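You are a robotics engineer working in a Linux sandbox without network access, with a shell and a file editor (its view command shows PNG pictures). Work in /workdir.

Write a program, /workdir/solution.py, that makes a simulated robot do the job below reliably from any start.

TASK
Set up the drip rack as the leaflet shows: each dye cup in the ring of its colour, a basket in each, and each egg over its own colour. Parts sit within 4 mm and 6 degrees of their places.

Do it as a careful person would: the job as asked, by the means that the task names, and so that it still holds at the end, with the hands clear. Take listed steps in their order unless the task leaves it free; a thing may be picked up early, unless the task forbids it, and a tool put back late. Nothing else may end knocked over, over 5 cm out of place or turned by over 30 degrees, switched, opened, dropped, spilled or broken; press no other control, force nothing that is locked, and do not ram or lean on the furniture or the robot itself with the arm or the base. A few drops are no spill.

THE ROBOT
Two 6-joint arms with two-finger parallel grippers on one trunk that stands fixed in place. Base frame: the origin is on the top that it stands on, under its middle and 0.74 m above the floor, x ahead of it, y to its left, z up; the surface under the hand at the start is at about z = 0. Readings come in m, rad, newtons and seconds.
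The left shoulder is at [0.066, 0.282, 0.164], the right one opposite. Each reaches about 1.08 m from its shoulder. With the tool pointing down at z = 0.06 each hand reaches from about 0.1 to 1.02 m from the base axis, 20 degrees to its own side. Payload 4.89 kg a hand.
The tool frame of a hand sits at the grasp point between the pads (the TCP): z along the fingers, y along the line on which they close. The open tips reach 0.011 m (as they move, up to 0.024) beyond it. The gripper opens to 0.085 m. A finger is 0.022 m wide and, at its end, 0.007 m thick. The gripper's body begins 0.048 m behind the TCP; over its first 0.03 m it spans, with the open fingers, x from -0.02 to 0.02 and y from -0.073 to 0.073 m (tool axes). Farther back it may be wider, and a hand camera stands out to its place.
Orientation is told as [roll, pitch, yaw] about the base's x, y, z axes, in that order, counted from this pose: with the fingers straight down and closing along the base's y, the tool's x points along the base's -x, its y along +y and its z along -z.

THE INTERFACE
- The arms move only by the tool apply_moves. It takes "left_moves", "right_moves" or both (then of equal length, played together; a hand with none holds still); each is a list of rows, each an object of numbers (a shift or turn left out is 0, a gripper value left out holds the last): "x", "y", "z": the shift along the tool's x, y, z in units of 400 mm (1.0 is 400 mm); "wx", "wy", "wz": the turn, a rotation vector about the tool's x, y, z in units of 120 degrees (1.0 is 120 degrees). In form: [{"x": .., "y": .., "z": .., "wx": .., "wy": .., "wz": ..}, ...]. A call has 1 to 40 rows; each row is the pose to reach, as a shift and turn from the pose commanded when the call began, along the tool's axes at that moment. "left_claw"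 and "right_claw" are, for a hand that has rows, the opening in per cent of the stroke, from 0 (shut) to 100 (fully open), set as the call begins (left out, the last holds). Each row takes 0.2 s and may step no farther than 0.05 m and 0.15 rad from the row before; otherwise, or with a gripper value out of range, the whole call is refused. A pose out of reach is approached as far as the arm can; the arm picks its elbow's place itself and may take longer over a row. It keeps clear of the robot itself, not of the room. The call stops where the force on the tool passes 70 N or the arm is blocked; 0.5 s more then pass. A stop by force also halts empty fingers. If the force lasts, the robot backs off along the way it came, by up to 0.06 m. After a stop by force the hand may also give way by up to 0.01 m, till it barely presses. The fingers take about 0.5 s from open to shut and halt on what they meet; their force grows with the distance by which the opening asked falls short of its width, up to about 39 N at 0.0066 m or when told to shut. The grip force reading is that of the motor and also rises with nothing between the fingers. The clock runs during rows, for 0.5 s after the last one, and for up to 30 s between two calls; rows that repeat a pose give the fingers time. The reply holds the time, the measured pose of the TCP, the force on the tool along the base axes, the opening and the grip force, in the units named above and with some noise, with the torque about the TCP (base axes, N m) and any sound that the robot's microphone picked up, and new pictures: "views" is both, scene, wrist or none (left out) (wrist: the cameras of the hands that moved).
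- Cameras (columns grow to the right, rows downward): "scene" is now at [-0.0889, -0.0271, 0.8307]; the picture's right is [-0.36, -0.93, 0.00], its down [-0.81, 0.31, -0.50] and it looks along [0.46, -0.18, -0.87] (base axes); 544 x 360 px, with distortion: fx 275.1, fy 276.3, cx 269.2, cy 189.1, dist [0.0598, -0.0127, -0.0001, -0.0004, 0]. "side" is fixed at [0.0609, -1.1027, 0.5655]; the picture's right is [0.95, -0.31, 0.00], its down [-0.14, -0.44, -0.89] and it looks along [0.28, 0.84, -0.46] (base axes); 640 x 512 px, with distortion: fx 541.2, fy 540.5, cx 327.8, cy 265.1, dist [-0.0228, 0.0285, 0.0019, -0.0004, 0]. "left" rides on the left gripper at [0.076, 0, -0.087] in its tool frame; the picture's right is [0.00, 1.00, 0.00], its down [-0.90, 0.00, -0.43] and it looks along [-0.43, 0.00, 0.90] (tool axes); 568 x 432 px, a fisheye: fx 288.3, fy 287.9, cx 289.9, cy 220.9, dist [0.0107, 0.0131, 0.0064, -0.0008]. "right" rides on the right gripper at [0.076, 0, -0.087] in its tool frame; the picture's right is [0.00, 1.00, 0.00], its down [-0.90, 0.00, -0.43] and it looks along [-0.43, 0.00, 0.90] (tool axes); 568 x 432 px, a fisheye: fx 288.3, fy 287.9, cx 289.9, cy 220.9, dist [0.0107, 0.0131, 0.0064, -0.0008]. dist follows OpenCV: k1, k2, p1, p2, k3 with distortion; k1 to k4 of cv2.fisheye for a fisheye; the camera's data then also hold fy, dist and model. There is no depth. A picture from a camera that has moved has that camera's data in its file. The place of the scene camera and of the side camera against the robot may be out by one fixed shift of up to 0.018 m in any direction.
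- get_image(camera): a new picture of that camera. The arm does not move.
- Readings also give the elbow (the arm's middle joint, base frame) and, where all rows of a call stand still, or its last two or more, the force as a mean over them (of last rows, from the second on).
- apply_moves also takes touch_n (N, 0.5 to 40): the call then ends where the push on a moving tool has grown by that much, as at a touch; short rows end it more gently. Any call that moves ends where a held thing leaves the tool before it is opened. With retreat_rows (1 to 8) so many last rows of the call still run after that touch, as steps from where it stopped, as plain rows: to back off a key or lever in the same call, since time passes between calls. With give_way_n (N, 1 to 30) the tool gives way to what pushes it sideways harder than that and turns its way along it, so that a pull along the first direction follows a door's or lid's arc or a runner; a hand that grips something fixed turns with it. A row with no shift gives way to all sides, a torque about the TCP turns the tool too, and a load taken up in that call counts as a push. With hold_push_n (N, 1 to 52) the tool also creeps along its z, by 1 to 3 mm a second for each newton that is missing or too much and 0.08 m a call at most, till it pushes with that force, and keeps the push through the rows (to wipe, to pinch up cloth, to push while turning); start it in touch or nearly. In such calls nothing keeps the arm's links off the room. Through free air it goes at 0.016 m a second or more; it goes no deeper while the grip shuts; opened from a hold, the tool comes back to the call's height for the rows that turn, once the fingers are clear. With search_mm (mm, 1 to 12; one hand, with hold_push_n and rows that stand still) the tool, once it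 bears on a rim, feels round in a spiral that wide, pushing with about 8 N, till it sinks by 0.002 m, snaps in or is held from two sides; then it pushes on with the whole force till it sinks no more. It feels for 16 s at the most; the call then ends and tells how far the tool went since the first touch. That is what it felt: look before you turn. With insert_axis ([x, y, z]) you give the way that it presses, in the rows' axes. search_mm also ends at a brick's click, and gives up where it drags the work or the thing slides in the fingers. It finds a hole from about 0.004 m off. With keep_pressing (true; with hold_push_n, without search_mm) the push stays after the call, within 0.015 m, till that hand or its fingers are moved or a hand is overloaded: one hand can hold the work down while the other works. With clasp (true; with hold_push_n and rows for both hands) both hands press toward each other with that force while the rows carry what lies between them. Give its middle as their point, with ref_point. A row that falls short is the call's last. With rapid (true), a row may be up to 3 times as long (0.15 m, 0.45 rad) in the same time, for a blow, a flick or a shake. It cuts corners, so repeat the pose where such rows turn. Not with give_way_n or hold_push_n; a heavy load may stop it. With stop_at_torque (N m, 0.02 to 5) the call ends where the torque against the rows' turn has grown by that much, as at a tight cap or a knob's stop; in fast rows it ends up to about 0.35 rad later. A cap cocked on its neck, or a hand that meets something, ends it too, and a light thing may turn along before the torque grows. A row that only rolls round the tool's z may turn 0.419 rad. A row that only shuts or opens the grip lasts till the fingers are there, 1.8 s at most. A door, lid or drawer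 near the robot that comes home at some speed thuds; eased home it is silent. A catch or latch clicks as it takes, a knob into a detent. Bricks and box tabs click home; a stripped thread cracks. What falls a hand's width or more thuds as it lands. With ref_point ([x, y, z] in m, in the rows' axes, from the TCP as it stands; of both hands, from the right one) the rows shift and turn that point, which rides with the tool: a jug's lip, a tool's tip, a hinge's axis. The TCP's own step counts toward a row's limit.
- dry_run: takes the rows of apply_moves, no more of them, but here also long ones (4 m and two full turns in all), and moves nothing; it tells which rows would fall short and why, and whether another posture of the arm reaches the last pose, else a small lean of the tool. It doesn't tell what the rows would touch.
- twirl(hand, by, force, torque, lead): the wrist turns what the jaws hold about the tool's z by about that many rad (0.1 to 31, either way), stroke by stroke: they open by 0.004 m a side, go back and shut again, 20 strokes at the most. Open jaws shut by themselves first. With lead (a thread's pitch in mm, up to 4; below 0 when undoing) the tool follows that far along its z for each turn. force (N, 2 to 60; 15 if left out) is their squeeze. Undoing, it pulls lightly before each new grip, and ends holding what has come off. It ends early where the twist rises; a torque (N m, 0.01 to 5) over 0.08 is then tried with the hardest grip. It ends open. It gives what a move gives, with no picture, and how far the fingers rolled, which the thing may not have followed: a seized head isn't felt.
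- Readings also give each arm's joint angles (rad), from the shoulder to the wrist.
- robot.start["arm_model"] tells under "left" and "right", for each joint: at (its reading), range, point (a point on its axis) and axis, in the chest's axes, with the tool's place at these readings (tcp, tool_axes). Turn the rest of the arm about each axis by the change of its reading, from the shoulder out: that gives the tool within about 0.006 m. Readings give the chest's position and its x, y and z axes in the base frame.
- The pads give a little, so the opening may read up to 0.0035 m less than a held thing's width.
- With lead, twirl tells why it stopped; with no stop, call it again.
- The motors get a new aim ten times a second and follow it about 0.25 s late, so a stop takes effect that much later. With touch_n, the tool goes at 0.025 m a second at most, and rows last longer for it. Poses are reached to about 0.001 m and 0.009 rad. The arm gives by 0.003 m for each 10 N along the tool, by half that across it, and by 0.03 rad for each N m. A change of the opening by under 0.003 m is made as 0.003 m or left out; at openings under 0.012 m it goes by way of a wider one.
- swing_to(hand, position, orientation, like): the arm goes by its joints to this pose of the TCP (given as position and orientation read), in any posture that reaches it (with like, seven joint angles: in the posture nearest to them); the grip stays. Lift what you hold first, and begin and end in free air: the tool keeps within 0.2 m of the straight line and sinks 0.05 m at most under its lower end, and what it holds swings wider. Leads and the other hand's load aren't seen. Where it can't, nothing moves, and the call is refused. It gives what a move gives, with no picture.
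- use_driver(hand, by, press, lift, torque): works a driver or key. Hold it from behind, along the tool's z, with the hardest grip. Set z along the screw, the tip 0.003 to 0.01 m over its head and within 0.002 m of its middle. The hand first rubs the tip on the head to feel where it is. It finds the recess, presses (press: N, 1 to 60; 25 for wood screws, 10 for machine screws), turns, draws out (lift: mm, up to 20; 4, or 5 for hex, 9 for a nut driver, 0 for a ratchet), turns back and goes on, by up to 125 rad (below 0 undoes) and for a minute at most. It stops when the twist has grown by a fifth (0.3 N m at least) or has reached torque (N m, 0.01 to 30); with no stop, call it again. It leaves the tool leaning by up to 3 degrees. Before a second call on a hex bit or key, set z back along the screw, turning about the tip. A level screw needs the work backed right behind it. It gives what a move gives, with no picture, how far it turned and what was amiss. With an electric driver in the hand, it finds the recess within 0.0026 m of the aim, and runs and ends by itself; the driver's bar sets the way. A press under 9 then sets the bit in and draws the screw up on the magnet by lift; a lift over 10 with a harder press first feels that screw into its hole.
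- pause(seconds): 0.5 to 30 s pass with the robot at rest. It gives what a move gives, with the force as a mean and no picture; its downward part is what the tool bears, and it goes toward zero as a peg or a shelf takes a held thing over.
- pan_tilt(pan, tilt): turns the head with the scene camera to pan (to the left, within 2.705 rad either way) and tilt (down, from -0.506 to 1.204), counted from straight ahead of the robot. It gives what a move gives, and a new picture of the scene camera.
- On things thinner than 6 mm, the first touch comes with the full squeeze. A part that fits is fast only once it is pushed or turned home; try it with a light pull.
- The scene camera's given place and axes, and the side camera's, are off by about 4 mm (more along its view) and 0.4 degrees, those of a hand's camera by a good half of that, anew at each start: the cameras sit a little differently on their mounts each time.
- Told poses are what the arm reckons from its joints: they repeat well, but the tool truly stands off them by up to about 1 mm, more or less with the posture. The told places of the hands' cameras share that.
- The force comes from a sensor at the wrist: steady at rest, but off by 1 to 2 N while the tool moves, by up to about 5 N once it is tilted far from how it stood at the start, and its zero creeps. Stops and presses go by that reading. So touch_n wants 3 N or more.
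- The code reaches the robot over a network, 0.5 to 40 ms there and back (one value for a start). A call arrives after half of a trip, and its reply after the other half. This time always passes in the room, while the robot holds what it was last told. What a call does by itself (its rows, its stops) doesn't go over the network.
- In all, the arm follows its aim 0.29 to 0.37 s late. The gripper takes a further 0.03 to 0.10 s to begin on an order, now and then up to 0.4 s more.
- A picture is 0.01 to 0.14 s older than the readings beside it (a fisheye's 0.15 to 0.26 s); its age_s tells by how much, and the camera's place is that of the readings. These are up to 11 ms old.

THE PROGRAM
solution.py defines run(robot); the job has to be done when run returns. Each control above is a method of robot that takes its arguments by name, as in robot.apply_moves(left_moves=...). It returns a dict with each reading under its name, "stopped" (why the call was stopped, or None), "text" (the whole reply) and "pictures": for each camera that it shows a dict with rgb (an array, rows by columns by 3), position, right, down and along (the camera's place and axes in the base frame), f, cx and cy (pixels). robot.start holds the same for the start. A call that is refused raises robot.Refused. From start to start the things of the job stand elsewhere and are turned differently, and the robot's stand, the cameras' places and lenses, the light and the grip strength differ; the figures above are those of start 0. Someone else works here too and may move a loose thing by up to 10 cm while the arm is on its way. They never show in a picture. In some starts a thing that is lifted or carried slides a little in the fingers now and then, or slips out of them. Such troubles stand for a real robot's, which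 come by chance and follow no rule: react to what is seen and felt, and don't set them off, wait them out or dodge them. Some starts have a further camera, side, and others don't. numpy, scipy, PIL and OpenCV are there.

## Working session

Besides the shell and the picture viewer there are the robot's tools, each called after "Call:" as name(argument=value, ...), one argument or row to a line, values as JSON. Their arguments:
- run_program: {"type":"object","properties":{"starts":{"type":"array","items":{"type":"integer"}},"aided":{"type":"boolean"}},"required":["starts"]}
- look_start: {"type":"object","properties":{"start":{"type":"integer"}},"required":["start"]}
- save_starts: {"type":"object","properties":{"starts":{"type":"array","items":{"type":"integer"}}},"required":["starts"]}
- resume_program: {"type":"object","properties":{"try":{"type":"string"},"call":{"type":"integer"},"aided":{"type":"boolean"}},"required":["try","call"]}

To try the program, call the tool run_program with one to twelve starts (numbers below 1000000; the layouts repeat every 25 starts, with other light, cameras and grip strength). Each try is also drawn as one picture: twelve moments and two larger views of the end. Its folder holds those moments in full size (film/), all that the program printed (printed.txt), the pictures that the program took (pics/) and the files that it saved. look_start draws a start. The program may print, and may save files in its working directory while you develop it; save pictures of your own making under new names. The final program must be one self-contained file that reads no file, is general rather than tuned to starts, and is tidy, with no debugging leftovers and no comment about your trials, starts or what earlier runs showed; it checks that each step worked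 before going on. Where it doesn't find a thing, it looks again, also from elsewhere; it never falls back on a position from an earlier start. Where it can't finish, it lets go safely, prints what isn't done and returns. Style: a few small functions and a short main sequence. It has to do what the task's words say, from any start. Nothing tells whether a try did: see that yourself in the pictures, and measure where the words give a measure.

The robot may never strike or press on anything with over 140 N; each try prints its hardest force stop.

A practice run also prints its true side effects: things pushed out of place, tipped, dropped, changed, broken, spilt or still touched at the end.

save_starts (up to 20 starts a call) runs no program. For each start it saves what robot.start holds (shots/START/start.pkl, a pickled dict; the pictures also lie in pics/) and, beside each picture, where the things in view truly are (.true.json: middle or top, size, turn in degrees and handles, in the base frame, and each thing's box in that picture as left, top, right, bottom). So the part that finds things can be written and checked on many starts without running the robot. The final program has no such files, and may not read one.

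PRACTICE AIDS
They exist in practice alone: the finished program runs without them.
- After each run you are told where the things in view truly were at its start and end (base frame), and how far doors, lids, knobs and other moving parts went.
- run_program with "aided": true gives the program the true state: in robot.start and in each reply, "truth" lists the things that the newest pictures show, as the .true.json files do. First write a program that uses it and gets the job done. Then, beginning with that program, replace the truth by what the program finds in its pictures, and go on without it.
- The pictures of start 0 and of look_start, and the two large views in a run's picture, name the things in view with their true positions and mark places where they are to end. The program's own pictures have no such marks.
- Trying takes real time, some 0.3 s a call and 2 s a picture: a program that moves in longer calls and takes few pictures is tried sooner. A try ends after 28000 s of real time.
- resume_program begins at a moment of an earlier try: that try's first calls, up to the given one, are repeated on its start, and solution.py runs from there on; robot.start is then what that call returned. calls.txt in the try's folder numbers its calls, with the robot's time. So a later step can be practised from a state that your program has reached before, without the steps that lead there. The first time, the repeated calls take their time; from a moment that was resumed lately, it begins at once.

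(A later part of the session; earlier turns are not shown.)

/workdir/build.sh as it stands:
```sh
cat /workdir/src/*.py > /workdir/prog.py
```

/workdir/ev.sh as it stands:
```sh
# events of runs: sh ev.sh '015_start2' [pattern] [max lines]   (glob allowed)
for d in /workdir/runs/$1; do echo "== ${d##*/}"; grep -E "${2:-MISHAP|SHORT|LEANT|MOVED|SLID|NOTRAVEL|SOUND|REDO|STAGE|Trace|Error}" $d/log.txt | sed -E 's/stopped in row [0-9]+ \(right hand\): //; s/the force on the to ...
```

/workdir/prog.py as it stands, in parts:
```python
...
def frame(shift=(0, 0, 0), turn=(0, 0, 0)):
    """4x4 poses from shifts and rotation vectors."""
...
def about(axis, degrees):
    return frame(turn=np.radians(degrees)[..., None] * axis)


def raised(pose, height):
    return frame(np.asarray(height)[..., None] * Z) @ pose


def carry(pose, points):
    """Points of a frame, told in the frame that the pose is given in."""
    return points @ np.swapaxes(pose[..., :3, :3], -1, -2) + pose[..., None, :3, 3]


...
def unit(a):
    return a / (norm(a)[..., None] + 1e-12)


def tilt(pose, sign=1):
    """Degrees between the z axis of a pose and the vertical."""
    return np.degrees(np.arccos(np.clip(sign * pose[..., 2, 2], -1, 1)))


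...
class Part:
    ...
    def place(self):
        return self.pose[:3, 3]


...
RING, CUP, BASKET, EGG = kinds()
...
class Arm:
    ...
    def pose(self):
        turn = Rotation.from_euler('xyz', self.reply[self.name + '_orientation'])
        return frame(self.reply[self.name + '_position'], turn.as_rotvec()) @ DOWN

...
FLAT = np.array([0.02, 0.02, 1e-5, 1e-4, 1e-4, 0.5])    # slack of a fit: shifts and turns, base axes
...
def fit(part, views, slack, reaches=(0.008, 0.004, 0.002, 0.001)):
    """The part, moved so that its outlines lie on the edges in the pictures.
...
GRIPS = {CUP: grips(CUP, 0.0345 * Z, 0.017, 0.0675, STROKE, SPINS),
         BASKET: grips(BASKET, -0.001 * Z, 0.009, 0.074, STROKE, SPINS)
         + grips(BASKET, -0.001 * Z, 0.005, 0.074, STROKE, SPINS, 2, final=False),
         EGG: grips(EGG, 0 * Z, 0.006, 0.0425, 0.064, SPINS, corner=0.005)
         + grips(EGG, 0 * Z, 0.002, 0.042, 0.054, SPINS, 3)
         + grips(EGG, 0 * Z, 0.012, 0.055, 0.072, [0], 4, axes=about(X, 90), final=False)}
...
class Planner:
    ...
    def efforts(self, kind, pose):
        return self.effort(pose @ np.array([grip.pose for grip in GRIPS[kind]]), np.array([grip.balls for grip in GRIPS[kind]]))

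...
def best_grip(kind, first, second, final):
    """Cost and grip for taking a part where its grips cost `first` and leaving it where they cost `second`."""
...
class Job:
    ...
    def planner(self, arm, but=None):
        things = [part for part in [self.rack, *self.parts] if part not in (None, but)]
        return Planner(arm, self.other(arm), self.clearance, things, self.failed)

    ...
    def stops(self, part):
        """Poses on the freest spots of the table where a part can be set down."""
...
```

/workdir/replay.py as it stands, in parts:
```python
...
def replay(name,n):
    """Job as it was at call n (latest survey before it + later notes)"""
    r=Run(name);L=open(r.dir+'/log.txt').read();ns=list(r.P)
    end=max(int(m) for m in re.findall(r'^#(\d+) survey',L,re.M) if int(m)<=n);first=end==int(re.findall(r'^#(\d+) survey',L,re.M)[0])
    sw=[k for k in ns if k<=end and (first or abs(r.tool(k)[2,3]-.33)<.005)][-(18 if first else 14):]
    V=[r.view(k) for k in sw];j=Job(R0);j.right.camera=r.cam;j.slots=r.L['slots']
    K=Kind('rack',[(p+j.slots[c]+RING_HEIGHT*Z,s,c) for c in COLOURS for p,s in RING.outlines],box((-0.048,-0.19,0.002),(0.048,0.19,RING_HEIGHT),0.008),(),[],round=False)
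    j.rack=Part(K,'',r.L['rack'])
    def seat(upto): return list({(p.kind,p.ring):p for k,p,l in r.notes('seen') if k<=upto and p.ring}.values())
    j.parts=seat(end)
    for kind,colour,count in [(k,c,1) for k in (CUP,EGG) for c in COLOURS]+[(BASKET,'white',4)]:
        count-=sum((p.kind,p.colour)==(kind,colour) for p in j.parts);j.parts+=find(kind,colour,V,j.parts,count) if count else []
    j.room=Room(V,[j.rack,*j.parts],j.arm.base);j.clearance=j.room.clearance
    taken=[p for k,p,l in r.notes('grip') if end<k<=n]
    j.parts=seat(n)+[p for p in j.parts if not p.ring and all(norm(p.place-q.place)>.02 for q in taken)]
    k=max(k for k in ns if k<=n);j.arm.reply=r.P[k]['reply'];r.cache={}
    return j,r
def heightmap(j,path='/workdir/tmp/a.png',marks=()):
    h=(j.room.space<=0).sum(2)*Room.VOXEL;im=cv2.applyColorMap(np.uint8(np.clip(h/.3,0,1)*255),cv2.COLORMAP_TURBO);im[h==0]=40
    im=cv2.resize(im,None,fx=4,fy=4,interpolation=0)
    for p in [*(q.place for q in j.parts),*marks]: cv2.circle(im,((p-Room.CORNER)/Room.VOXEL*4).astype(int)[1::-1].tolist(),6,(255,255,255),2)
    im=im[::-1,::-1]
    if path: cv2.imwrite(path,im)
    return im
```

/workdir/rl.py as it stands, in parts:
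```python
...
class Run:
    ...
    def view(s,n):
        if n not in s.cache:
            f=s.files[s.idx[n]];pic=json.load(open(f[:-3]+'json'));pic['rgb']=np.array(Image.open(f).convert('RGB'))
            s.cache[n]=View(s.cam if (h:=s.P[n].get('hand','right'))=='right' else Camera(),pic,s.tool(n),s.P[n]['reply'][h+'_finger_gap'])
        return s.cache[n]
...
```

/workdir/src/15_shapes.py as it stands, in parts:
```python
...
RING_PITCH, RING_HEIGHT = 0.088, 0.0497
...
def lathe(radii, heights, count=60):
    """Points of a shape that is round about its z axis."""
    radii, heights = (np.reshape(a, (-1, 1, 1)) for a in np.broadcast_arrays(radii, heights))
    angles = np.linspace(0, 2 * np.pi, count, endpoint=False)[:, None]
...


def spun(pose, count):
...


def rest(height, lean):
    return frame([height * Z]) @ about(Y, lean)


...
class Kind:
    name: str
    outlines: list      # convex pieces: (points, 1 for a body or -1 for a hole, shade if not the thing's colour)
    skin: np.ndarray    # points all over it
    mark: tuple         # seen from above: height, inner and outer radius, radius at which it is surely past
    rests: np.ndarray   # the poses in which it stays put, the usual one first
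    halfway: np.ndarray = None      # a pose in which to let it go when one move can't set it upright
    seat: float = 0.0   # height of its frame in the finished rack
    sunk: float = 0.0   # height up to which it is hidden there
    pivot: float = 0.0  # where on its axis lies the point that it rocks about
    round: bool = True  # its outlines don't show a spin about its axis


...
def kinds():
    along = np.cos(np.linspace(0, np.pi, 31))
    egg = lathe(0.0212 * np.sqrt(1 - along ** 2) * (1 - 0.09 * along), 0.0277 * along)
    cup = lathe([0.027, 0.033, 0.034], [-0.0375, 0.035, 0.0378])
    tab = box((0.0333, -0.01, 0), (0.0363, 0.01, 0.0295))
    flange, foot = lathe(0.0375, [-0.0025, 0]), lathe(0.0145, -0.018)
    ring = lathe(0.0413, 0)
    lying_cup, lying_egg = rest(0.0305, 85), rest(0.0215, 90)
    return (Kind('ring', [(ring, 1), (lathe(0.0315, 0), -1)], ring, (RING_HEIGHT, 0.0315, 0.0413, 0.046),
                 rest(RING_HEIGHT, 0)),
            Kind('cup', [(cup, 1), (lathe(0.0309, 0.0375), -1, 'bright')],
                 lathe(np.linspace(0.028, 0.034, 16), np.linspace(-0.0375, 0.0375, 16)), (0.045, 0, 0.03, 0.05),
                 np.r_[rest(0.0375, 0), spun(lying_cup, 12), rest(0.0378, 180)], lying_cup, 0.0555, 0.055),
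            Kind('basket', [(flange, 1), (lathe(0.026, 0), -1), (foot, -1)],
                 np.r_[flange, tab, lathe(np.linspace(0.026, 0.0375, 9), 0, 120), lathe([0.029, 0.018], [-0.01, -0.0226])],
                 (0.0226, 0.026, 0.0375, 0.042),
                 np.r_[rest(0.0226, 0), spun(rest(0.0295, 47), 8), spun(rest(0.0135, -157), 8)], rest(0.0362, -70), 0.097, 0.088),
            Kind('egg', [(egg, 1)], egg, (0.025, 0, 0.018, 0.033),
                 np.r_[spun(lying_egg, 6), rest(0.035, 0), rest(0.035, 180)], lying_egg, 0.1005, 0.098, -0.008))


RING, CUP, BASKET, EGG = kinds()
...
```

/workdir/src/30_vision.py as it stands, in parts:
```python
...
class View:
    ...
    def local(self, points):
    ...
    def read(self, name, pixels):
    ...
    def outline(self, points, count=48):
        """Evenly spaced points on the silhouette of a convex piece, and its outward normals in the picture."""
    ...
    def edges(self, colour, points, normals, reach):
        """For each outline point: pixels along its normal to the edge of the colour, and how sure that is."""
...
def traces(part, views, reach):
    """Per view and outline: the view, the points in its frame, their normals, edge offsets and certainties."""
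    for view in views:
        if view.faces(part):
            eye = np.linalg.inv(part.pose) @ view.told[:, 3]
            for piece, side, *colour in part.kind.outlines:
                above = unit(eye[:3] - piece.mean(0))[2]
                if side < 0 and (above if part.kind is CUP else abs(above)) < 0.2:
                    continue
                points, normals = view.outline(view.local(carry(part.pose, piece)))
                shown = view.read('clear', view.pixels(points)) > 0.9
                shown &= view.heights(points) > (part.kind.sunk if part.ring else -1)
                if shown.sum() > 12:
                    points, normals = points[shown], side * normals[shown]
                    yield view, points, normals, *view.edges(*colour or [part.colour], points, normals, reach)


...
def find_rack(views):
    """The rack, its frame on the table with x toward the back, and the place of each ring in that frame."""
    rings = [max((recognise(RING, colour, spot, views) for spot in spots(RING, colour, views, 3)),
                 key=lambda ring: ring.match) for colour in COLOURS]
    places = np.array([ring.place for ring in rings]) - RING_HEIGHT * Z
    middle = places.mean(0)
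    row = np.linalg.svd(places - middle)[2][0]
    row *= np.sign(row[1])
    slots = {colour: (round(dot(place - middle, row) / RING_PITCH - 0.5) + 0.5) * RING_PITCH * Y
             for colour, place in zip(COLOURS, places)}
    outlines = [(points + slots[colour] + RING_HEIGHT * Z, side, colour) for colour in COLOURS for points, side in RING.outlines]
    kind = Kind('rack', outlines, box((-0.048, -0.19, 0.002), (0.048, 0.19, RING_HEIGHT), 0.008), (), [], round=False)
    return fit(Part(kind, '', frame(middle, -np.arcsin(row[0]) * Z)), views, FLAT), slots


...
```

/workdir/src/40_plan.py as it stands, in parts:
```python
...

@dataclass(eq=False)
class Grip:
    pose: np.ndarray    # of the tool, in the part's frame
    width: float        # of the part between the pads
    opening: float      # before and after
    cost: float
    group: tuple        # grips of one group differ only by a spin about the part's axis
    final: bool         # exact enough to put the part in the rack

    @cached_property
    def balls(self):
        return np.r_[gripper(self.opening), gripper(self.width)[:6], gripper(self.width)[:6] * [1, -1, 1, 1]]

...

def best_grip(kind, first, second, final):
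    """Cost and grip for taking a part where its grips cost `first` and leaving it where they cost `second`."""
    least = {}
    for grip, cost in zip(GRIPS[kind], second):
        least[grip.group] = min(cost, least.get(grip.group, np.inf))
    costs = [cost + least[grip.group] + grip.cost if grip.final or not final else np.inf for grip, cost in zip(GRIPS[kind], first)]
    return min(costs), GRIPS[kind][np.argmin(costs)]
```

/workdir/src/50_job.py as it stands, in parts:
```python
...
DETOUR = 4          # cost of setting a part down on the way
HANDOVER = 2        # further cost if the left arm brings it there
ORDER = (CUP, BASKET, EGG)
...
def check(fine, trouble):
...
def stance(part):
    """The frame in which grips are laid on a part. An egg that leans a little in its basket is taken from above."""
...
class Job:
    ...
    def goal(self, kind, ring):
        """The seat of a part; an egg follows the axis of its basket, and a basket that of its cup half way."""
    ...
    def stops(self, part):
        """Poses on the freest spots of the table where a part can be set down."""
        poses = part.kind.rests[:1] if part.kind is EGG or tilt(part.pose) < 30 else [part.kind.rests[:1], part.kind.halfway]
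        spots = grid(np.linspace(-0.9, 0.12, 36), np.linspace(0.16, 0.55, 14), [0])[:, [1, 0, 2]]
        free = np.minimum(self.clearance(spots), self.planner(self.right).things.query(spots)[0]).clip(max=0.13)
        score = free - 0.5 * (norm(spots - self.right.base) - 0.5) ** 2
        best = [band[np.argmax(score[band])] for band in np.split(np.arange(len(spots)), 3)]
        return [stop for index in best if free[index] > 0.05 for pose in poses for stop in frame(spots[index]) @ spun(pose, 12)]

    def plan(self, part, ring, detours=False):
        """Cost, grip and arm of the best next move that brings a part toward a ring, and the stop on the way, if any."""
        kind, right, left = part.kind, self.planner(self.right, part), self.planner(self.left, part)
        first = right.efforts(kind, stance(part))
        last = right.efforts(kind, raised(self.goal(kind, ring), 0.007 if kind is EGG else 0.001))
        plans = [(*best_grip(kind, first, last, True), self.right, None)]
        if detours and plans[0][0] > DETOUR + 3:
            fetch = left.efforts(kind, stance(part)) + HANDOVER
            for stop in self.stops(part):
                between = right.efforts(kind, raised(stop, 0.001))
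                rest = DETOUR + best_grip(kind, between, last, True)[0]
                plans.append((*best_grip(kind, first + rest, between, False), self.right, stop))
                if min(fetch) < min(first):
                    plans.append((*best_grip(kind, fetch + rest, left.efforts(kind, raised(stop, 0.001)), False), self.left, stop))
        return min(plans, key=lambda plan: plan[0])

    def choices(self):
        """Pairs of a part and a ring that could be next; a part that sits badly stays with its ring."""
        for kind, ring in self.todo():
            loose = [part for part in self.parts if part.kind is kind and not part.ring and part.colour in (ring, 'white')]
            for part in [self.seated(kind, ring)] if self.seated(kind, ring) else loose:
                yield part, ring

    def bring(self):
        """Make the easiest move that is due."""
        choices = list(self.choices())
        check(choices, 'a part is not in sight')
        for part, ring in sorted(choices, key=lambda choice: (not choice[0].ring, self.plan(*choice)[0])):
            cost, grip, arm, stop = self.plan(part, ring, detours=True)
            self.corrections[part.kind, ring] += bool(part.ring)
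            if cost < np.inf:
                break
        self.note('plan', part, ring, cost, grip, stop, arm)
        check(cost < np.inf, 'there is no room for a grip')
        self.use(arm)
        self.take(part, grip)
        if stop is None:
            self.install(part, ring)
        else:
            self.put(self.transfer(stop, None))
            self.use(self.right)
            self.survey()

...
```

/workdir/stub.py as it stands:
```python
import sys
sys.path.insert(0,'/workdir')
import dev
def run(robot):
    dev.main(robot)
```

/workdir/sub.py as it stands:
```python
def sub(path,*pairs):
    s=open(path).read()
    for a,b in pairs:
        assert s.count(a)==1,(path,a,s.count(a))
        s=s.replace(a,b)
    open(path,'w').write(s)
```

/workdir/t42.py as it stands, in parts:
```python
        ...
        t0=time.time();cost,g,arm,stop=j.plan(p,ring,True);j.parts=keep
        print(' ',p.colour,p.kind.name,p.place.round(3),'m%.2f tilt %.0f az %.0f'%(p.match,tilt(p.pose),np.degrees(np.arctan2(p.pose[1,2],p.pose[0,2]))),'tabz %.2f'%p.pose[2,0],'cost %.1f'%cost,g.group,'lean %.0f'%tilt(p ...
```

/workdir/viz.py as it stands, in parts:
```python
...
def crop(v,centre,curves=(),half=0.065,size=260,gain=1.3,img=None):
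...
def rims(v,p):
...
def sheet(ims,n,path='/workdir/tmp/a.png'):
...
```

```bash
cd /workdir && grep -h " plan " runs/01[4-7]*/log.txt | sed -E 's/.*plan ([a-z]+ [a-z]+).*cost ([0-9.inf]+).*/\2 \1/' | sort -rn | head -20 | tr '\n' ';'; echo; grep -h " plan " runs/01[4-7]*/log.txt | wc -l;  grep -h "STAGE" runs/01[4-7]*/log.txt | cut -c1-160
```

```text
35.5 blue egg;24.6 white basket;20.4 white basket;18.9 blue cup;15.1 blue egg;14.3 red egg;13.9 blue cup;13.9 blue cup;13.9 blue cup;13.9 blue cup;12.6 blue cup;12.1 white basket;12.0 blue cup;12.0 blue cup;10.1 yellow egg;9.6 white basket;9.4 red egg;9.3 green egg;9.2 red egg;9.0 blue egg;
305
#181 t390 plan white basket at [ 0.239 -0.397  0.022] -> red STAGE [0.25 0.12 0.02] cost 6.2 grip (0.074, -30, 210) lean 30
#342 t764 plan white basket at [ 0.186 -0.364  0.022] -> yellow STAGE [0.16 0.06 0.02] cost 12.1 grip (0.074, 45, 45) lean 45
#443 t979 plan blue egg at [ 0.128 -0.073  0.021] -> blue STAGE [0.16 0.12 0.02] cost 8.3 grip (0.0425, 90, 0) lean 0
#488 t1072 plan yellow egg at [0.372 0.083 0.021] -> yellow STAGE [0.16 0.12 0.02] cost 8.6 grip (0.0425, -75, 0) lean 15
#343 t748 plan white basket at [ 0.188 -0.448  0.022] -> green STAGE [ 0.52 -0.4   0.02] cost 24.6 grip (0.074, 60, 120) lean 60
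#480 t1044 plan red egg at [0.178 0.021 0.021] -> red STAGE [0.25 0.12 0.02] cost 8.3 grip (0.0425, 90, 0) lean 0
#553 t1197 plan blue egg at [0.115 0.108 0.021] -> blue STAGE [0.25 0.12 0.02] cost 8.7 grip (0.0425, -105, 0) lean 15
#209 t465 plan white basket at [ 0.186 -0.524  0.022] -> yellow STAGE [ 0.46 -0.49  0.02] cost 7.6 grip (0.074, 30, 345) lean 30
#291 t636 plan white basket at [ 0.151 -0.313  0.022] -> yellow STAGE [0.22 0.09 0.02] cost 8.1 grip (0.074, 45, 330) lean 45
#446 t956 plan blue egg at [ 0.183 -0.046  0.022] -> blue STAGE [0.22 0.09 0.02] cost 8.5 grip (0.0425, 90, 0) lean 0
#492 t1051 plan green egg at [ 0.136 -0.141  0.021] -> green STAGE [0.19 0.06 0.02] cost 8.7 grip (0.0425, 105, 0) lean 15
#265 t612 plan white basket at [ 0.61  -0.435  0.021] -> yellow STAGE [0.31 0.12 0.02] cost 9.6 grip (0.074, 15, 0) lean 15
#618 t1345 plan red egg at [ 0.199 -0.135  0.022] -> red STAGE [0.16 0.12 0.02] cost 14.3 grip (0.055, -105, 0) lean 15
#349 t797 plan blue egg at [ 0.221 -0.418  0.022] -> blue STAGE [ 0.55 -0.2   0.02] right cost 15.1 grip (0.055, -120, 0) lean 30
#394 t893 plan red egg at [ 0.297 -0.288  0.021] -> red STAGE [ 0.19 -0.75  0.02] right cost 9.2 grip (0.0425, -105, 0) lean 15
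#467 t1044 plan yellow egg at [ 0.185 -0.531  0.022] -> yellow STAGE [ 0.19 -0.75  0.02] right cost 10.1 grip (0.0425, 120, 0) lean 30
#468 t995 plan red egg at [ 0.151 -0.107  0.021] -> red STAGE [0.16 0.12 0.02] right cost 8.3 grip (0.0425, -90, 0) lean 0
#515 t1092 plan blue egg at [ 0.332 -0.021  0.021] -> blue STAGE [0.16 0.12 0.02] right cost 35.5 grip (0.042, -90, 0) lean 15
#161 t341 plan blue cup at [0.639 0.183 0.038] -> blue STAGE [0.25 0.12 0.04] left cost 6.0 grip (0.0675, 0, 0) lean 0
#496 t1059 plan green egg at [ 0.17  -0.028  0.021] -> green STAGE [0.16 0.12 0.02] right cost 8.6 grip (0.0425, -90, 0) lean 0
#542 t1158 plan red egg at [ 0.301 -0.297  0.022] -> red STAGE [0.16 0.12 0.02] right cost 9.4 grip (0.0425, -105, 0) lean 15
#644 t1378 plan blue egg at [ 0.186 -0.165  0.021] -> blue STAGE [0.16 0.12 0.02] right cost 9.0 grip (0.0425, -105, 0) lean 15
```

```bash
cd /workdir && python - <<'E'
from sub import sub
sub('src/50_job.py',("""HANDOVER = 2 ""","""RISKY = 80          # cost from which a move isn't tried
HANDOVER = 2 """),
("""            if cost < np.inf:
                break""","""            if cost < RISKY:
                break"""),
("check(cost < np.inf, 'there is no room for a grip')","check(cost < RISKY, 'there is no room for a grip')"))
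E
sh build.sh; cat > exp4.py <<'E'
"""practice only: recovery of dropped cups and baskets; stops at the first hopeless plan"""
from dev import *
import dev
class Stop(Exception): pass
class J(DevJob):
    def note(s,what,*a):
        super().note(what,*a)
        if what=='mishap' and 'no room for a grip' in str(a[0]) or what=='plan' and a[0].kind is EGG: raise Stop
def main(robot):
    dev.DevJob=J;dev.main(robot)
E
sed 's/dev/exp4/g' stub.py > solution.py
```

```text
(no output)
```

Call:
resume_program(
  try="018_start20",
  call=166,
  aided=true,
)

```text
start 20: the program ran to its end; ended at 1225 s after 376 calls; force stops 0; side effects: none; picture: runs/021_start20/film.png
truly, at the start (base frame, m): red dye cup middle [0.352, -0.049, 0.038], turned -100.0 degrees; drip basket middle [0.213, -0.476, 0.026], turned -106.0 degrees; red egg middle [0.161, -0.236, 0.021], turned -107.0 degrees; yellow dye cup middle [0.256, 0.055, 0.038], turned -2.0 degrees; drip basket middle [0.116, -0.601, 0.026], turned 88.0 degrees; yellow egg middle [0.253, -0.029, 0.021], turned 23.0 degrees; green dye cup middle [0.186, -0.35, 0.038], turned 29.0 degrees; drip basket middle [0.292, -0.62, 0.026], turned 168.0 degrees; green egg middle [0.312, -0.408, 0.035], turned -93.0 degrees; blue dye cup middle [0.575, 0.068, 0.038], turned -27.0 degrees; drip basket middle [0.559, -0.557, 0.026], turned 115.0 degrees; blue egg middle [0.131, -0.044, 0.021], turned 94.0 degrees; drip rack middle [0.417, -0.305, 0.025], turned -90.0 degrees; leaflet middle [0.597, -0.247, 0.133], turned -94.0 degrees; egg holder middle [0.317, -0.306, 0.007], turned -93.0 degrees; clear cover middle [0.412, 0.18, 0.054], turned -90.0 degrees
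truly, at the end (base frame, m): red dye cup middle [0.418, -0.173, 0.056], turned -97.0 degrees; drip basket middle [0.418, -0.173, 0.1], turned -90.0 degrees; red egg middle [0.161, -0.236, 0.021], turned -107.0 degrees; yellow dye cup middle [0.418, -0.261, 0.056], turned -108.0 degrees; drip basket middle [0.125, -0.622, 0.011], turned 111.0 degrees; yellow egg middle [0.253, -0.029, 0.021], turned 23.0 degrees; green dye cup middle [0.418, -0.35, 0.056], turned -144.0 degrees; drip basket middle [0.264, -0.534, 0.011], turned -126.0 degrees; green egg middle [0.312, -0.408, 0.035], turned -93.0 degrees; blue dye cup middle [0.418, -0.437, 0.056], turned 156.0 degrees; drip basket middle [0.647, -0.538, 0.011], turned 92.0 degrees; blue egg middle [0.131, -0.044, 0.021], turned 94.0 degrees; steel post middle [0.262, 0.145, 0.066], turned -90.0 degrees; clear cover middle [0.412, 0.18, 0.054], turned -90.0 degrees; wooden block middle [0.262, 0.145, 0.017], turned -90.0 degrees; carrying knob middle [0.262, 0.23, 0.017], turned -90.0 degrees
EXC  ~~~~~~~~^^^^^^^^^^^^^^^^^^^
  File "/workdir/exp4.py", line 8, in note
    if what=='mishap' and 'no room for a grip' in str(a[0]) or what=='plan' and a[0].kind is EGG: raise Stop
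                                                                                                  ^^^^^^^^^^
exp4.Stop
```

```bash
cd /workdir; grep -v "locate" runs/021_start20/log.txt | sed -E 's/stopped in row [0-9]+ \(right hand\): //; s/the force on the tool changed by as much as was asked; the/touch/; s/ +/ /g; s/; the commanded pose.*//' | cut -c1-170 | head -70
```

```text
#37 survey 213s rack 0.90: rc0.78 yc0.80 gc0.68 bc0.60 re0.88 ye0.80 ge0.91 be0.77 wb0.67 wb0.65 wb0.65 wb0.54
#37 t383 plan green cup at [ 0.189 -0.372 0.038] -> green cost 3.8 grip (0.017, -45, 0) lean 45
 #41 grip green cup m0.68 err [-0.3 -1.3 -0.5] tilt 0.0/0 
 #46 load green cup m0.75 err [0.5 0.4 0.1] tilt 0.9/1 | held err [-0.9 -0.8 0.1] tilt 0.1/1 gap 67.1 F19
 #49 load green cup m0.66 err [ 0.6 1.3 -0.3] tilt 1.9/1 | held err [-0.6 1.1 0.7] tilt 0.0/1 gap 67.1 F19
 #51 load green cup m0.49 err [0.5 0.7 0.1] tilt 0.3/1 | held err [ 0.1 0.9 -0.1] tilt 0.0/1 gap 67.1 F20
 aim 1.3 drop 0
 #53 t445 STOP touch [ 0.418 -0.349 0.09 ] [0.2, 0.7, -0.8]
 #65 seen green cup m0.62 err [ 0.6 -0.1 0.4] tilt 0.0/0 green E0.33 views 4
#65 t471 plan yellow cup at [0.365 0.015 0.031] -> yellow cost 4.1 grip (0.017, 60, 0) lean 25
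 #70 grip yellow cup m0.80 err [-0.9 -0.2 -0.5] tilt 85.0/85 
 #75 load yellow cup m0.49 err [1.9 0.5 1. ] tilt 81.3/81 | held err [-1.2 -0.9 2.4] tilt 84.9/81 gap 66.4 F20
 #77 load yellow cup m0.67 err [ 0.6 -0.8 0. ] tilt 4.1/4 | held err [ 0.7 2.7 -0.7] tilt 0.0/4 gap 66.4 F20 SLID
 #79 load yellow cup m0.66 err [ 1.1 -1.3 0.6] tilt 1.2/0 | held err [ 0.7 -0.6 0.6] tilt 0.3/0 gap 66.4 F20
 aim 2.7 drop 0
 #93 seen yellow cup m0.64 err [ 0.6 -0.1 0.1] tilt 0.0/0 yellow E0.20 views 4
#93 t534 plan red cup at [ 0.298 -0.094 0.031] -> red cost 8.7 grip (0.017, 60, 0) lean 29
 #97 grip red cup m0.78 err [ 2.3 1.5 -0.5] tilt 85.0/85 
 #102 load red cup m0.58 err [1.8 0.9 0.7] tilt 86.0/85 | held err [1.1 1.4 0.1] tilt 84.7/85 gap 67.7 F21
 #104 load red cup m0.76 err [ 1.1 -0.2 0.8] tilt 1.1/1 | held err [ 0.2 0.4 -1.2] tilt 0.3/1 gap 67.7 F19
 #106 load red cup m0.67 err [ 0.6 -0.5 0.1] tilt 0.7/1 | held err [ 0.1 0.4 -2.1] tilt 0.3/1 gap 67.7 F20
 aim 2.5 drop 0
 #120 seen red cup m0.65 err [ 1.1 -0.3 0.2] tilt 0.0/0 red E0.27 views 4
#120 t602 plan blue cup at [0.547 0.007 0.031] -> blue STAGE [0.4 0. 0.03] right cost 40.9 grip (0.017, -120, 0) lean 35
 #125 t622 MOVED leaflet [0.597, -0.247, 0.133] [0.61, -0.251, 0.133] 0
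 #125 MISHAP the blue cup has gone
#157 survey 103s rack 0.90: bc0.73 re0.74 ye0.75 ge0.91 be0.77 wb0.68 wb0.67 wb0.65 wb0.56
#157 t672 plan blue cup at [0.561 0.009 0.031] -> blue STAGE [ 0.52 -0.55 0.03] right cost 23.9 grip (0.017, -105, 0) lean 20
 #162 grip blue cup m0.73 err [ 0.9 -0.2 -0.5] tilt 85.0/85 
 #167 t722 MOVED leaflet [0.611, -0.253, 0.133] [0.605, -0.259, 0.133] 0
 #167 load blue cup m0.52 err [1.1 0.3 1.2] tilt 87.1/86 | held err [ 0.1 -0.3 0.3] tilt 85.1/86 gap 66.4 F19
 #169 load blue cup m0.57 err [ 1.5 -0.8 1.1] tilt 86.9/86 | held err [ 0.1 -1.2 0.6] tilt 85.2/86 gap 66.4 F21
 #171 load blue cup m0.59 err [0.8 0.3 1.6] tilt 86.8/85 | held err [-0.5 -0.5 0.9] tilt 85.0/85 gap 66.4 F21
 aim 0.3 drop 0
#205 survey 116s rack 0.90: bc0.78 re0.79 ye0.81 ge0.91 be0.76 wb0.66 wb0.65 wb0.61 wb0.58
#205 t786 plan blue cup at [ 0.523 -0.553 0.031] -> blue cost 2.3 grip (0.017, -45, 0) lean 40
 #210 grip blue cup m0.78 err [ 2. 0.3 -0.5] tilt 85.0/85 
 #215 load blue cup m0.84 err [1.1 0.5 2.1] tilt 85.8/85 | held err [1.3 0.8 0.4] tilt 85.0/85 gap 67.1 F21
 #218 load blue cup m0.40 err [ 2.7 1.1 -0.9] tilt 3.1/1 | held err [ 0.3 -0.8 -0.8] tilt 0.3/1 gap 67.1 F20
 #220 load blue cup m0.34 err [0.4 0.3 1.2] tilt 1.0/0 | held err [ 0.2 0.1 -1.2] tilt 0.1/0 gap 67.1 F20
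 aim 1.3 drop 0
 #234 seen blue cup m0.62 err [ 0.9 -0.1 0.4] tilt 0.0/0 blue E0.31 views 4
#234 t871 plan white basket at [ 0.221 -0.477 0.03 ] -> red cost 1.9 grip (0.009, -15, 0) lean 32
 #238 grip white basket m0.65 err [ 0.9 0.5 -0.5] tilt 47.0/49 dyaw 0.3 
 #243 load white basket m0.38 err [ 0.5 -0.3 0.4] tilt 47.4/49 dyaw 1.5 | held err [ 0.8 -0.6 -0.4] tilt 46.9/49 dyaw 1.5 gap 74.9 F18
 #245 load white basket m0.44 err [ 4.5 -0.1 -0.8] tilt 2.4/2 dyaw 0.0 | held err [ 0.6 -0.2 0.9] tilt 0.1/2 dyaw 0.0 gap 74.9 F17
 #247 load white basket m0.43 err [ 2.9 0.4 -0.6] tilt 1.6/2 dyaw -0.0 | held err [1.1 0.2 0.8] tilt 0.1/2 dyaw 0.0 gap 74.9 F17
 aim 1.3 drop 0
 #261 seen white basket m0.69 err [ 0.8 -0.5 0. ] tilt 0.3/0 dyaw 1.0 red E0.17 views 4
#261 t932 plan white basket at [ 0.123 -0.623 0.014] -> yellow STAGE [ 0.49 -0.61 0.04] right cost 54.6 grip (0.005, 135, 15) lean 23
 #266 MISHAP the white basket has gone
#299 survey 112s rack 0.90: re0.79 ye0.81 ge0.90 be0.76 wb0.70 wb0.69 wb0.53
#299 t1027 plan white basket at [ 0.123 -0.623 0.014] -> yellow STAGE [ 0.49 -0.61 0.04] right cost 52.0 grip (0.005, 135, 15) lean 23
 #304 MISHAP the white basket has gone
#337 survey 115s rack 0.90: re0.76 ye0.75 ge0.92 be0.77 wb0.70 wb0.66 wb0.56
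#337 t1126 plan white basket at [ 0.123 -0.623 0.014] -> yellow STAGE [ 0.49 -0.61 0.04] right cost 56.2 grip (0.005, 135, 15) lean 23
 #343 MISHAP the white basket has gone
#376 survey 113s rack 0.90: re0.78 ye0.81 ge0.91 be0.74 wb0.64 wb0.61 wb0.58
#376 t1225 plan white basket at [ 0.123 -0.623 0.014] -> blue cost inf grip (0.009, -180, 0) lean 23
 #376 MISHAP there is no room for a grip
Traceback (most recent call last):
 File "/workdir/prog.py", line 1090, in run
 job.bring()
 ~~~~~~~~~^^
 File "/workdir/prog.py", line 1064, in bring
 check(cost < RISKY, 'there is no room for a grip')
 ~~~~~^^^^^^^^^^^^^^^^^^^^^^^^^^^^^^^^^^^^^^^^^^^^^
 File "/workdir/prog.py", line 750, in check
 raise Mishap(trouble)
prog.Mishap: there is no room for a grip
```

```bash
cd /workdir && grep -A3 "^#261\|^#299 t\|^#337 t" runs/021_start20/log.txt | grep locate | cut -c1-150; cat > t43.py <<'E'
from replay import *
from viz import *
j,r=replay('021_start20',299)
heightmap(j,'/workdir/tmp/b.png')
ims=[]
for p in j.parts:
    if p.kind is BASKET and not p.ring and p.place[0]<.5:
        E=j.planner(j.right,p).efforts(BASKET,p.pose);print(p.place.round(3),'az %.0f'%np.degrees(np.arctan2(p.pose[1,2],p.pose[0,2])),[(GRIPS[BASKET][i].group,round(E[i],1),round(tilt(p.pose@GRIPS[BASKET][i].pose,-1))) for i in np.argsort(E)[:14]],np.isfinite(E).sum())
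        for s in j.stops(p)[12::24]:
            pass
        S=[s for s in j.stops(p) if tilt(s)>30]
        for s in S[::6]:
            B=j.planner(j.right,p).efforts(BASKET,raised(s,.001));print('   stop',s[:2,3].round(2),'%.1f'%best_grip(BASKET,E,B,False)[0],sorted({GRIPS[BASKET][i].group[1] for i in np.nonzero(B<10)[0] if GRIPS[BASKET][i].group[2]%180==0}))
        if p.place[0]<.2:
            for n in (264,266,302,304,341,343):
                if n in r.P: v=r.view(n);f=fit(p,[v],FLAT,(.004,.002,.001));print(n,round(f.match,2),(f.place-p.place).round(4));ims.append(crop(v,p.place,rims(v,f)))
sheet(ims,6)
E
python t43.py
```

```text
  #264 locate white basket m0.42 err [-3.4 -1.1 -0.3] tilt 157.0/157 dyaw 176.7 
  #266 locate white basket m0.26 err [-3.5 -0.1 -0.3] tilt 157.0/157 dyaw 179.4 
  #302 locate white basket m0.42 err [-3.7 -0.7 -0.3] tilt 157.0/157 dyaw 178.5 
  #304 locate white basket m0.26 err [-3.2 -0.6 -0.3] tilt 157.0/157 dyaw 178.8 
  #341 locate white basket m0.43 err [-3.6 -0.9 -0.3] tilt 157.0/157 dyaw 177.0 
  #343 locate white basket m0.26 err [-3.1 -0.5 -0.3] tilt 157.0/157 dyaw 179.0 
[ 0.266 -0.536  0.014] az 142 [((0.005, -180, 0), np.float64(0.6), 23), ((0.005, -180, 180), np.float64(0.9), 23), ((0.005, 165, 0), np.float64(1.1), 8), ((0.005, -165, 180), np.float64(1.1), 8), ((0.005, -165, 0), np.float64(1.8), 38), ((0.009, -165, 180), np.float64(2.4), 8), ((0.009, 165, 0), np.float64(2.4), 8), ((0.009, -180, 0), np.float64(2.5), 23), ((0.005, 165, 15), np.float64(2.5), 9), ((0.005, 165, 345), np.float64(2.6), 9), ((0.005, -165, 165), np.float64(2.6), 9), ((0.009, -180, 180), np.float64(2.8), 23), ((0.005, -150, 0), np.float64(3.3), 53), ((0.005, -180, 345), np.float64(3.4), 23)] 19
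   stop [ 0.49 -0.61] inf [-105, -90, -75, -60, -45, -30, -15, 15, 30, 45, 60, 75, 90, 105]
   stop [ 0.49 -0.61] inf [-120, -105, -90, -75, -60, -45, -30, 30, 45, 60, 75, 90, 105, 120, 135]
   stop [ 0.52 -0.55] inf [-90, -75, -60, -45, -30, -15, 15, 30, 45, 60, 75, 90]
   stop [ 0.52 -0.55] inf [-120, -105, -90, -75, -60, -45, 45, 60, 75, 90, 105, 120]
   stop [0.43 0.  ] inf [-105, -90, -75, -60, -45, -30, -15, 15, 30, 45, 60, 75, 90, 105]
   stop [0.43 0.  ] inf [-120, -105, -90, -75, -60, -45, -30, 30, 45, 60, 75, 90, 105, 120]
[ 0.122 -0.623  0.014] az 21 [((0.005, 135, 15), np.float64(9.0), 23), ((0.005, -135, 195), np.float64(9.0), 23), ((0.005, 165, 240), np.float64(inf), 33), ((0.005, 165, 255), np.float64(inf), 30), ((0.005, 165, 270), np.float64(inf), 27), ((0.005, 165, 285), np.float64(inf), 24), ((0.005, 165, 300), np.float64(inf), 20), ((0.005, 165, 315), np.float64(inf), 16), ((0.005, 165, 330), np.float64(inf), 12), ((0.005, 165, 345), np.float64(inf), 9), ((0.005, 165, 120), np.float64(inf), 33), ((0.005, 165, 135), np.float64(inf), 35), ((0.005, 165, 150), np.float64(inf), 37), ((0.005, 165, 165), np.float64(inf), 38)] 2
   stop [ 0.49 -0.61] 218.1 [-105, -90, -75, -60, -45, -30, -15, 15, 30, 45, 60, 75, 90, 105]
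   stop [ 0.49 -0.61] 18.1 [-120, -105, -90, -75, -60, -45, -30, 30, 45, 60, 75, 90, 105, 120, 135]
   stop [ 0.52 -0.55] 358.1 [-90, -75, -60, -45, -30, -15, 15, 30, 45, 60, 75, 90]
   stop [ 0.52 -0.55] 18.1 [-120, -105, -90, -75, -60, -45, 45, 60, 75, 90, 105, 120]
   stop [0.43 0.  ] 347.5 [-105, -90, -75, -60, -45, -30, -15, 15, 30, 45, 60, 75, 90, 105]
   stop [0.43 0.  ] 80.2 [-120, -105, -90, -75, -60, -45, -30, 30, 45, 60, 75, 90, 105, 120]
264 0.0 [0. 0. 0.]
266 0.48 [0.0008 0.0008 0.    ]
302 0.0 [0. 0. 0.]
304 0.5 [0.0007 0.0008 0.    ]
341 0.0 [0. 0. 0.]
343 0.48 [0.0002 0.0011 0.    ]
```

View /workdir/tmp/a.png

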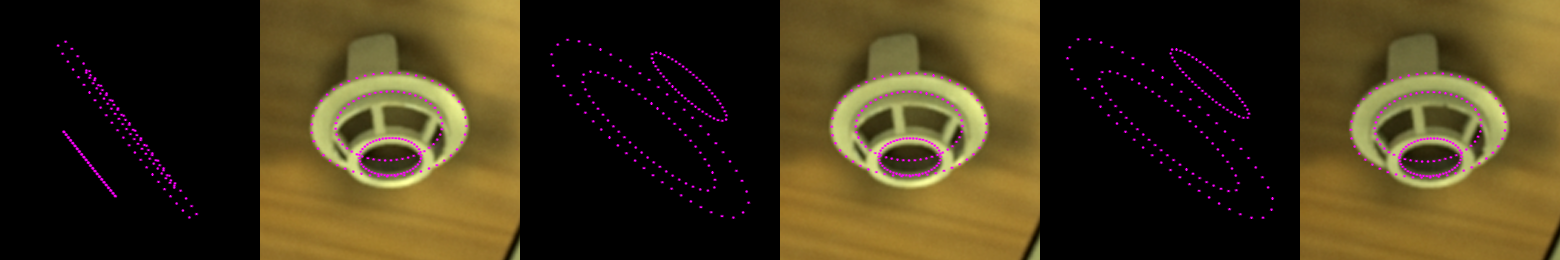

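```bash
cd /workdir && python - <<'E'
from sub import sub
sub('src/15_shapes.py',
("""@dataclass(eq=False)
class Kind:
    name: str
    outlines: list      # convex pieces: (points, 1 for a body or -1 for a hole, shade if not the thing's colour)
""","""@dataclass(eq=False)
class Outline:
    points: np.ndarray  # of a convex piece
    opens: int = 0      # for a hole: 1 if it shows from above, -1 from below
    shade: str = ''     # if not the thing's colour


@dataclass(eq=False)
class Kind:
    name: str
    outlines: list
"""),
("    halfway: np.ndarray = None      # a pose in which to let it go when one move can't set it upright\n","    stops: np.ndarray = None        # the poses in which it may be set down on its way\n"),
("""    lying_cup, lying_egg = rest(0.0305, 85), rest(0.0215, 90)
""",""),
("[(ring, 1), (lathe(0.0315, 0), -1)]","[Outline(ring), Outline(lathe(0.0315, 0), 1)]"),
("[(cup, 1), (lathe(0.0309, 0.0375), -1, 'bright')]","[Outline(cup), Outline(lathe(0.0309, 0.0375), 1, 'bright')]"),
("np.r_[rest(0.0375, 0), spun(lying_cup, 12), rest(0.0378, 180)], lying_cup, 0.0555, 0.055),","np.r_[cups[:1], spun(cups[1], 12), cups[2:]], cups[:2], 0.0555, 0.055),"),
("[(flange, 1), (lathe(0.026, 0), -1), (foot, -1)],","[Outline(flange), *holes],"),
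("np.r_[rest(0.0226, 0), spun(rest(0.0295, 47), 8), spun(rest(0.0135, -157), 8)], rest(0.0362, -70), 0.097, 0.088),","np.r_[baskets[:1], spun(baskets[1], 8), spun(baskets[3], 8)], baskets[[0, 2, 3]], 0.097, 0.088),"),
("Kind('egg', [(egg, 1)],","Kind('egg', [Outline(egg)],"),
("np.r_[spun(lying_egg, 6), rest(0.035, 0), rest(0.035, 180)], lying_egg, 0.1005,","np.r_[spun(eggs[0], 6), eggs[1:]], eggs[:1], 0.1005,"),
("""    flange, foot = lathe(0.0375, [-0.0025, 0]), lathe(0.0145, -0.018)
    ring = lathe(0.0413, 0)
""","""    flange, ring = lathe(0.0375, [-0.0025, 0]), lathe(0.0413, 0)
    holes = [Outline(lathe(radius, height), opens)
             for radius, height, opens in ((0.026, 0, 1), (0.0145, -0.018, 1), (0.0255, -0.006, -1), (0.0145, -0.0226, -1))]
    cups, eggs = resting((0.0375, 0), (0.0305, 85), (0.0378, 180)), resting((0.0215, 90), (0.035, 0), (0.035, 180))
    baskets = resting((0.0226, 0), (0.0295, 47), (0.0362, -70), (0.0135, -157))
"""),
("rest(RING_HEIGHT, 0)),","resting((RING_HEIGHT, 0))),"),
("""def rest(height, lean):
    return frame([height * Z]) @ about(Y, lean)
""","""def resting(*heights_and_leans):
    return np.array([frame(height * Z) @ about(Y, lean) for height, lean in heights_and_leans])
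"""))
sub('src/30_vision.py',
("""            for piece, side, *colour in part.kind.outlines:
                above = unit(eye[:3] - piece.mean(0))[2]
                if side < 0 and (above if part.kind is CUP else abs(above)) < 0.2:
                    continue
                points, normals = view.outline(view.local(carry(part.pose, piece)))
""","""            for piece in part.kind.outlines:
                if piece.opens and piece.opens * unit(eye[:3] - piece.points.mean(0))[2] < 0.2:
                    continue
                points, normals = view.outline(view.local(carry(part.pose, piece.points)))
"""),
("""points[shown], side * normals[shown]
                    yield view, points, normals, *view.edges(*colour or [part.colour], points, normals, reach)""",
"""points[shown], normals[shown] * (-1 if piece.opens else 1)
                    yield view, points, normals, *view.edges(piece.shade or part.colour, points, normals, reach)"""),
("""    outlines = [(points + slots[colour] + RING_HEIGHT * Z, side, colour) for colour in COLOURS for points, side in RING.outlines]
""","""    outlines = [Outline(piece.points + slots[colour] + RING_HEIGHT * Z, piece.opens, colour)
                for colour in COLOURS for piece in RING.outlines]
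"""))
s=open('src/40_plan.py').read()
i=s.index('def best_grip')
s=s[:i]+'''def in_any_spin(kind, costs):
    """For each grip the least cost in its group, since the part may be left in any spin."""
    least = {}
    for grip, cost in zip(GRIPS[kind], costs):
        least[grip.group] = min(cost, least.get(grip.group, np.inf))
    return [least[grip.group] for grip in GRIPS[kind]]

'''
open('src/40_plan.py','w').write(s)
s=open('src/50_job.py').read()
i,k=s.index('    def plan(self'),s.index('    def choices')
s=s[:i]+'''    def plan(self, part, ring, detours=False):
        """Cost, grip and arm of the best next move that brings a part toward a ring, and the stop on the way, if any."""
        def taking(arm):
            return self.planner(arm, part).efforts(kind, stance(part)) + [grip.cost for grip in GRIPS[kind]]

        def leaving(arm, poses, drop=0.001):
            planner = self.planner(arm, part)
            return np.array([in_any_spin(kind, planner.efforts(kind, raised(pose, drop))) for pose in poses])

        def best(arm, stops, costs):
            stop, grip = np.unravel_index(np.argmin(costs), costs.shape)
            return costs[stop, grip], GRIPS[kind][grip], arm, stops[stop]

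        kind = part.kind
        first, last = taking(self.right), leaving(self.right, [self.goal(kind, ring)], 0.007 if kind is EGG else 0.001)
        last[:, [not grip.final for grip in GRIPS[kind]]] = np.inf
        plans = [best(self.right, [None], first + last)]
        if detours and plans[0][0] > DETOUR + 3 and (stops := self.stops(part)):
            between = leaving(self.right, stops)
            onward = DETOUR + (between + last).min(1, keepdims=True)
            onward = np.minimum(onward, DETOUR + (between + (between + onward).min(0)).min(1, keepdims=True))
            plans.append(best(self.right, stops, first + between + onward))
            fetch = taking(self.left) + HANDOVER
            if min(fetch) < min(first):
                plans.append(best(self.left, stops, fetch + leaving(self.left, stops) + onward))
        return min(plans, key=lambda plan: plan[0])

'''+s[k:]
open('src/50_job.py','w').write(s)
sub('src/50_job.py',("""        poses = part.kind.rests[:1] if part.kind is EGG or tilt(part.pose) < 30 else [part.kind.rests[:1], part.kind.halfway]
""","""        poses = [pose for pose in part.kind.stops if part.kind is EGG or tilt(pose) < tilt(part.pose) + 10]
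"""))
sub('rl.py',("        s.idx=","        s.files=s.files[-len(s.L['pics']):];s.idx="))
sub('replay.py',("[(p+j.slots[c]+RING_HEIGHT*Z,s,c) for c in COLOURS for p,s in RING.outlines]","[Outline(o.points+j.slots[c]+RING_HEIGHT*Z,o.opens,c) for c in COLOURS for o in RING.outlines]"))
sub('viz.py',("o[0]","o.points"))
E
sh build.sh; cat > t44.py <<'E'
from replay import *
from viz import *
import time
j,r=replay('021_start20',299)
ims=[]
for p in list(j.parts):
    if p.kind is BASKET and not p.ring:
        t0=time.time();cost,g,arm,stop=j.plan(p,'yellow',True)
        print(' ',p.place.round(3),'m%.2f'%p.match,'cost %.1f'%cost,g.group,'lean %.0f'%tilt(p.pose@g.pose,-1),arm.name,None if stop is None else (stop[:2,3].round(2),round(tilt(stop))),'%.0fs'%(time.time()-t0))
        if p.place[0]<.2:
            for n in (264,266):
                v=r.view(n);f=fit(p,[v],FLAT,(.004,.002,.001));print(n,round(f.match,2),(f.place-p.place).round(4));ims.append(crop(v,p.place,rims(v,f),size=400));ims.append(crop(v,p.place,size=400))
sheet(ims,4)
E
python t44.py
```

```text
  [ 0.647 -0.539  0.014] m0.73 cost 59.6 (0.005, -165, 195) lean 9 right (array([ 0.49, -0.61]), 157) 34s
  [ 0.266 -0.536  0.014] m0.73 cost 46.3 (0.009, 165, 0) lean 8 right (array([ 0.52, -0.55]), 157) 34s
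  [ 0.123 -0.623  0.014] m0.57 cost inf (0.009, -180, 0) lean 23 right None 31s
264 0.46 [-0.0002  0.0005 -0.    ]
266 0.47 [-0.      0.0012 -0.    ]
```

View /workdir/tmp/a.png

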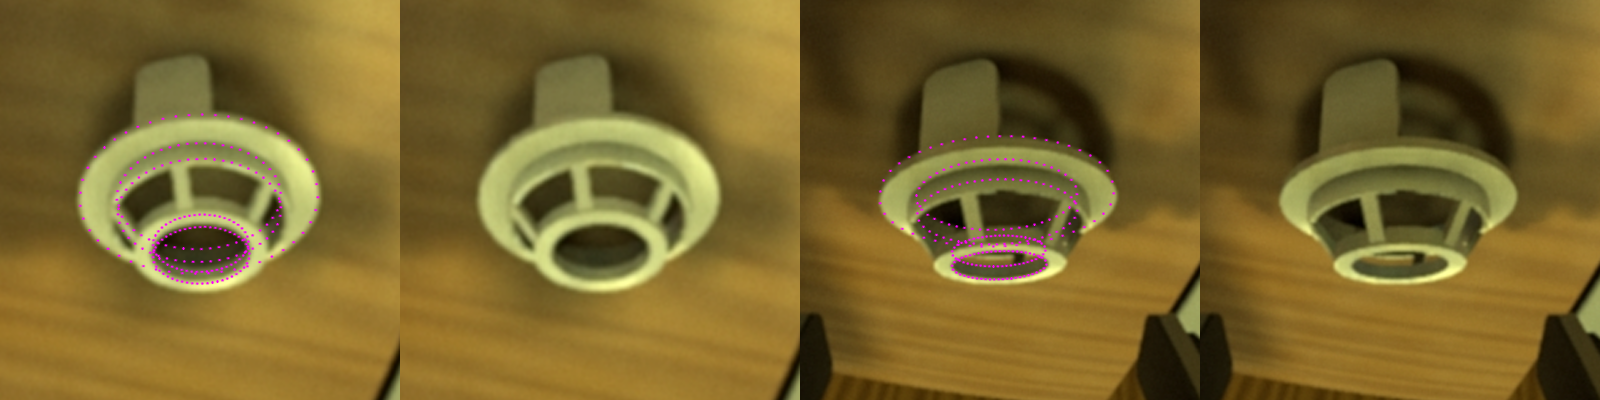

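```bash
cd /workdir && sed -i 's/(0.0255, -0.006, -1)/(0.0255, -0.0085, -1)/' src/15_shapes.py && sh build.sh && cat > t45.py <<'E'
from replay import *
from viz import *
import time
j,r=replay('021_start20',299);heightmap(j,'/workdir/tmp/b.png')
p=[p for p in j.parts if p.kind is BASKET and not p.ring and .2<p.place[0]<.3][0];pl=j.planner(j.right,p);G=GRIPS[BASKET]
def top(E,n=8): return [(G[i].group,round(float(E[i]),1)) for i in np.argsort(E)[:n]]
for ring in COLOURS[1:]: print(ring,top(pl.efforts(BASKET,raised(j.goal(BASKET,ring),.001))))
for s in j.stops(p)[::9]: print(s[:3,3].round(2),round(tilt(s)),top(pl.efforts(BASKET,raised(s,.001)),3))
E
python t45.py
```

```text
yellow [((0.009, 0, 135), 1.2), ((0.009, -15, 210), 1.3), ((0.009, 15, 30), 1.3), ((0.009, 0, 315), 1.3), ((0.009, 15, 150), 1.3), ((0.009, 15, 330), 1.3), ((0.009, -15, 150), 1.3), ((0.009, 0, 150), 1.4)]
green [((0.009, 0, 315), 1.3), ((0.009, 0, 135), 1.3), ((0.009, 0, 45), 1.4), ((0.009, 0, 225), 1.4), ((0.009, 0, 195), 1.4), ((0.009, 0, 15), 1.4), ((0.009, 15, 330), 1.4), ((0.005, 0, 315), 1.4)]
blue [((0.009, 0, 45), 1.3), ((0.009, 0, 225), 1.3), ((0.009, -15, 0), 1.3), ((0.009, 15, 180), 1.3), ((0.009, 15, 0), 1.3), ((0.009, -15, 180), 1.3), ((0.009, 0, 285), 1.3), ((0.009, 0, 105), 1.3)]
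[ 0.49 -0.61  0.02] 0 [((0.005, 0, 0), 0.0), ((0.005, 0, 45), 0.0), ((0.005, 0, 30), 0.0)]
[ 0.49 -0.61  0.02] 0 [((0.009, 0, 105), 0.0), ((0.009, 0, 120), 0.0), ((0.009, 0, 135), 0.0)]
[ 0.49 -0.61  0.04] 70 [((0.005, 75, 0), 0.0), ((0.005, -75, 180), 0.0), ((0.009, -75, 180), 0.0)]
[ 0.49 -0.61  0.01] 157 [((0.005, -150, 180), 0.0), ((0.005, -165, 180), 0.0), ((0.005, 165, 0), 0.0)]
[ 0.52 -0.55  0.02] 0 [((0.009, 0, 300), 0.0), ((0.009, 0, 315), 0.0), ((0.005, 0, 105), 0.0)]
[ 0.52 -0.55  0.02] 0 [((0.005, 0, 150), 0.0), ((0.005, 0, 165), 0.0), ((0.005, 0, 180), 0.0)]
[ 0.52 -0.55  0.04] 70 [((0.005, 90, 0), 0.2), ((0.005, -90, 180), 0.2), ((0.009, 90, 0), 0.3)]
[ 0.52 -0.55  0.01] 157 [((0.005, 150, 0), 0.0), ((0.005, 165, 0), 0.0), ((0.005, 135, 0), 0.4)]
[0.43 0.   0.02] 0 [((0.009, 0, 150), 0.0), ((0.009, 0, 30), 0.0), ((0.009, 0, 60), 0.0)]
[0.43 0.   0.02] 0 [((0.009, 0, 45), 0.0), ((0.005, 0, 105), 0.0), ((0.005, 0, 75), 0.0)]
[0.43 0.   0.04] 70 [((0.005, 75, 0), 0.0), ((0.005, -75, 180), 0.0), ((0.009, -75, 180), 0.0)]
[0.43 0.   0.01] 157 [((0.005, 150, 0), 0.0), ((0.005, -150, 180), 0.0), ((0.005, 165, 0), 0.0)]
```

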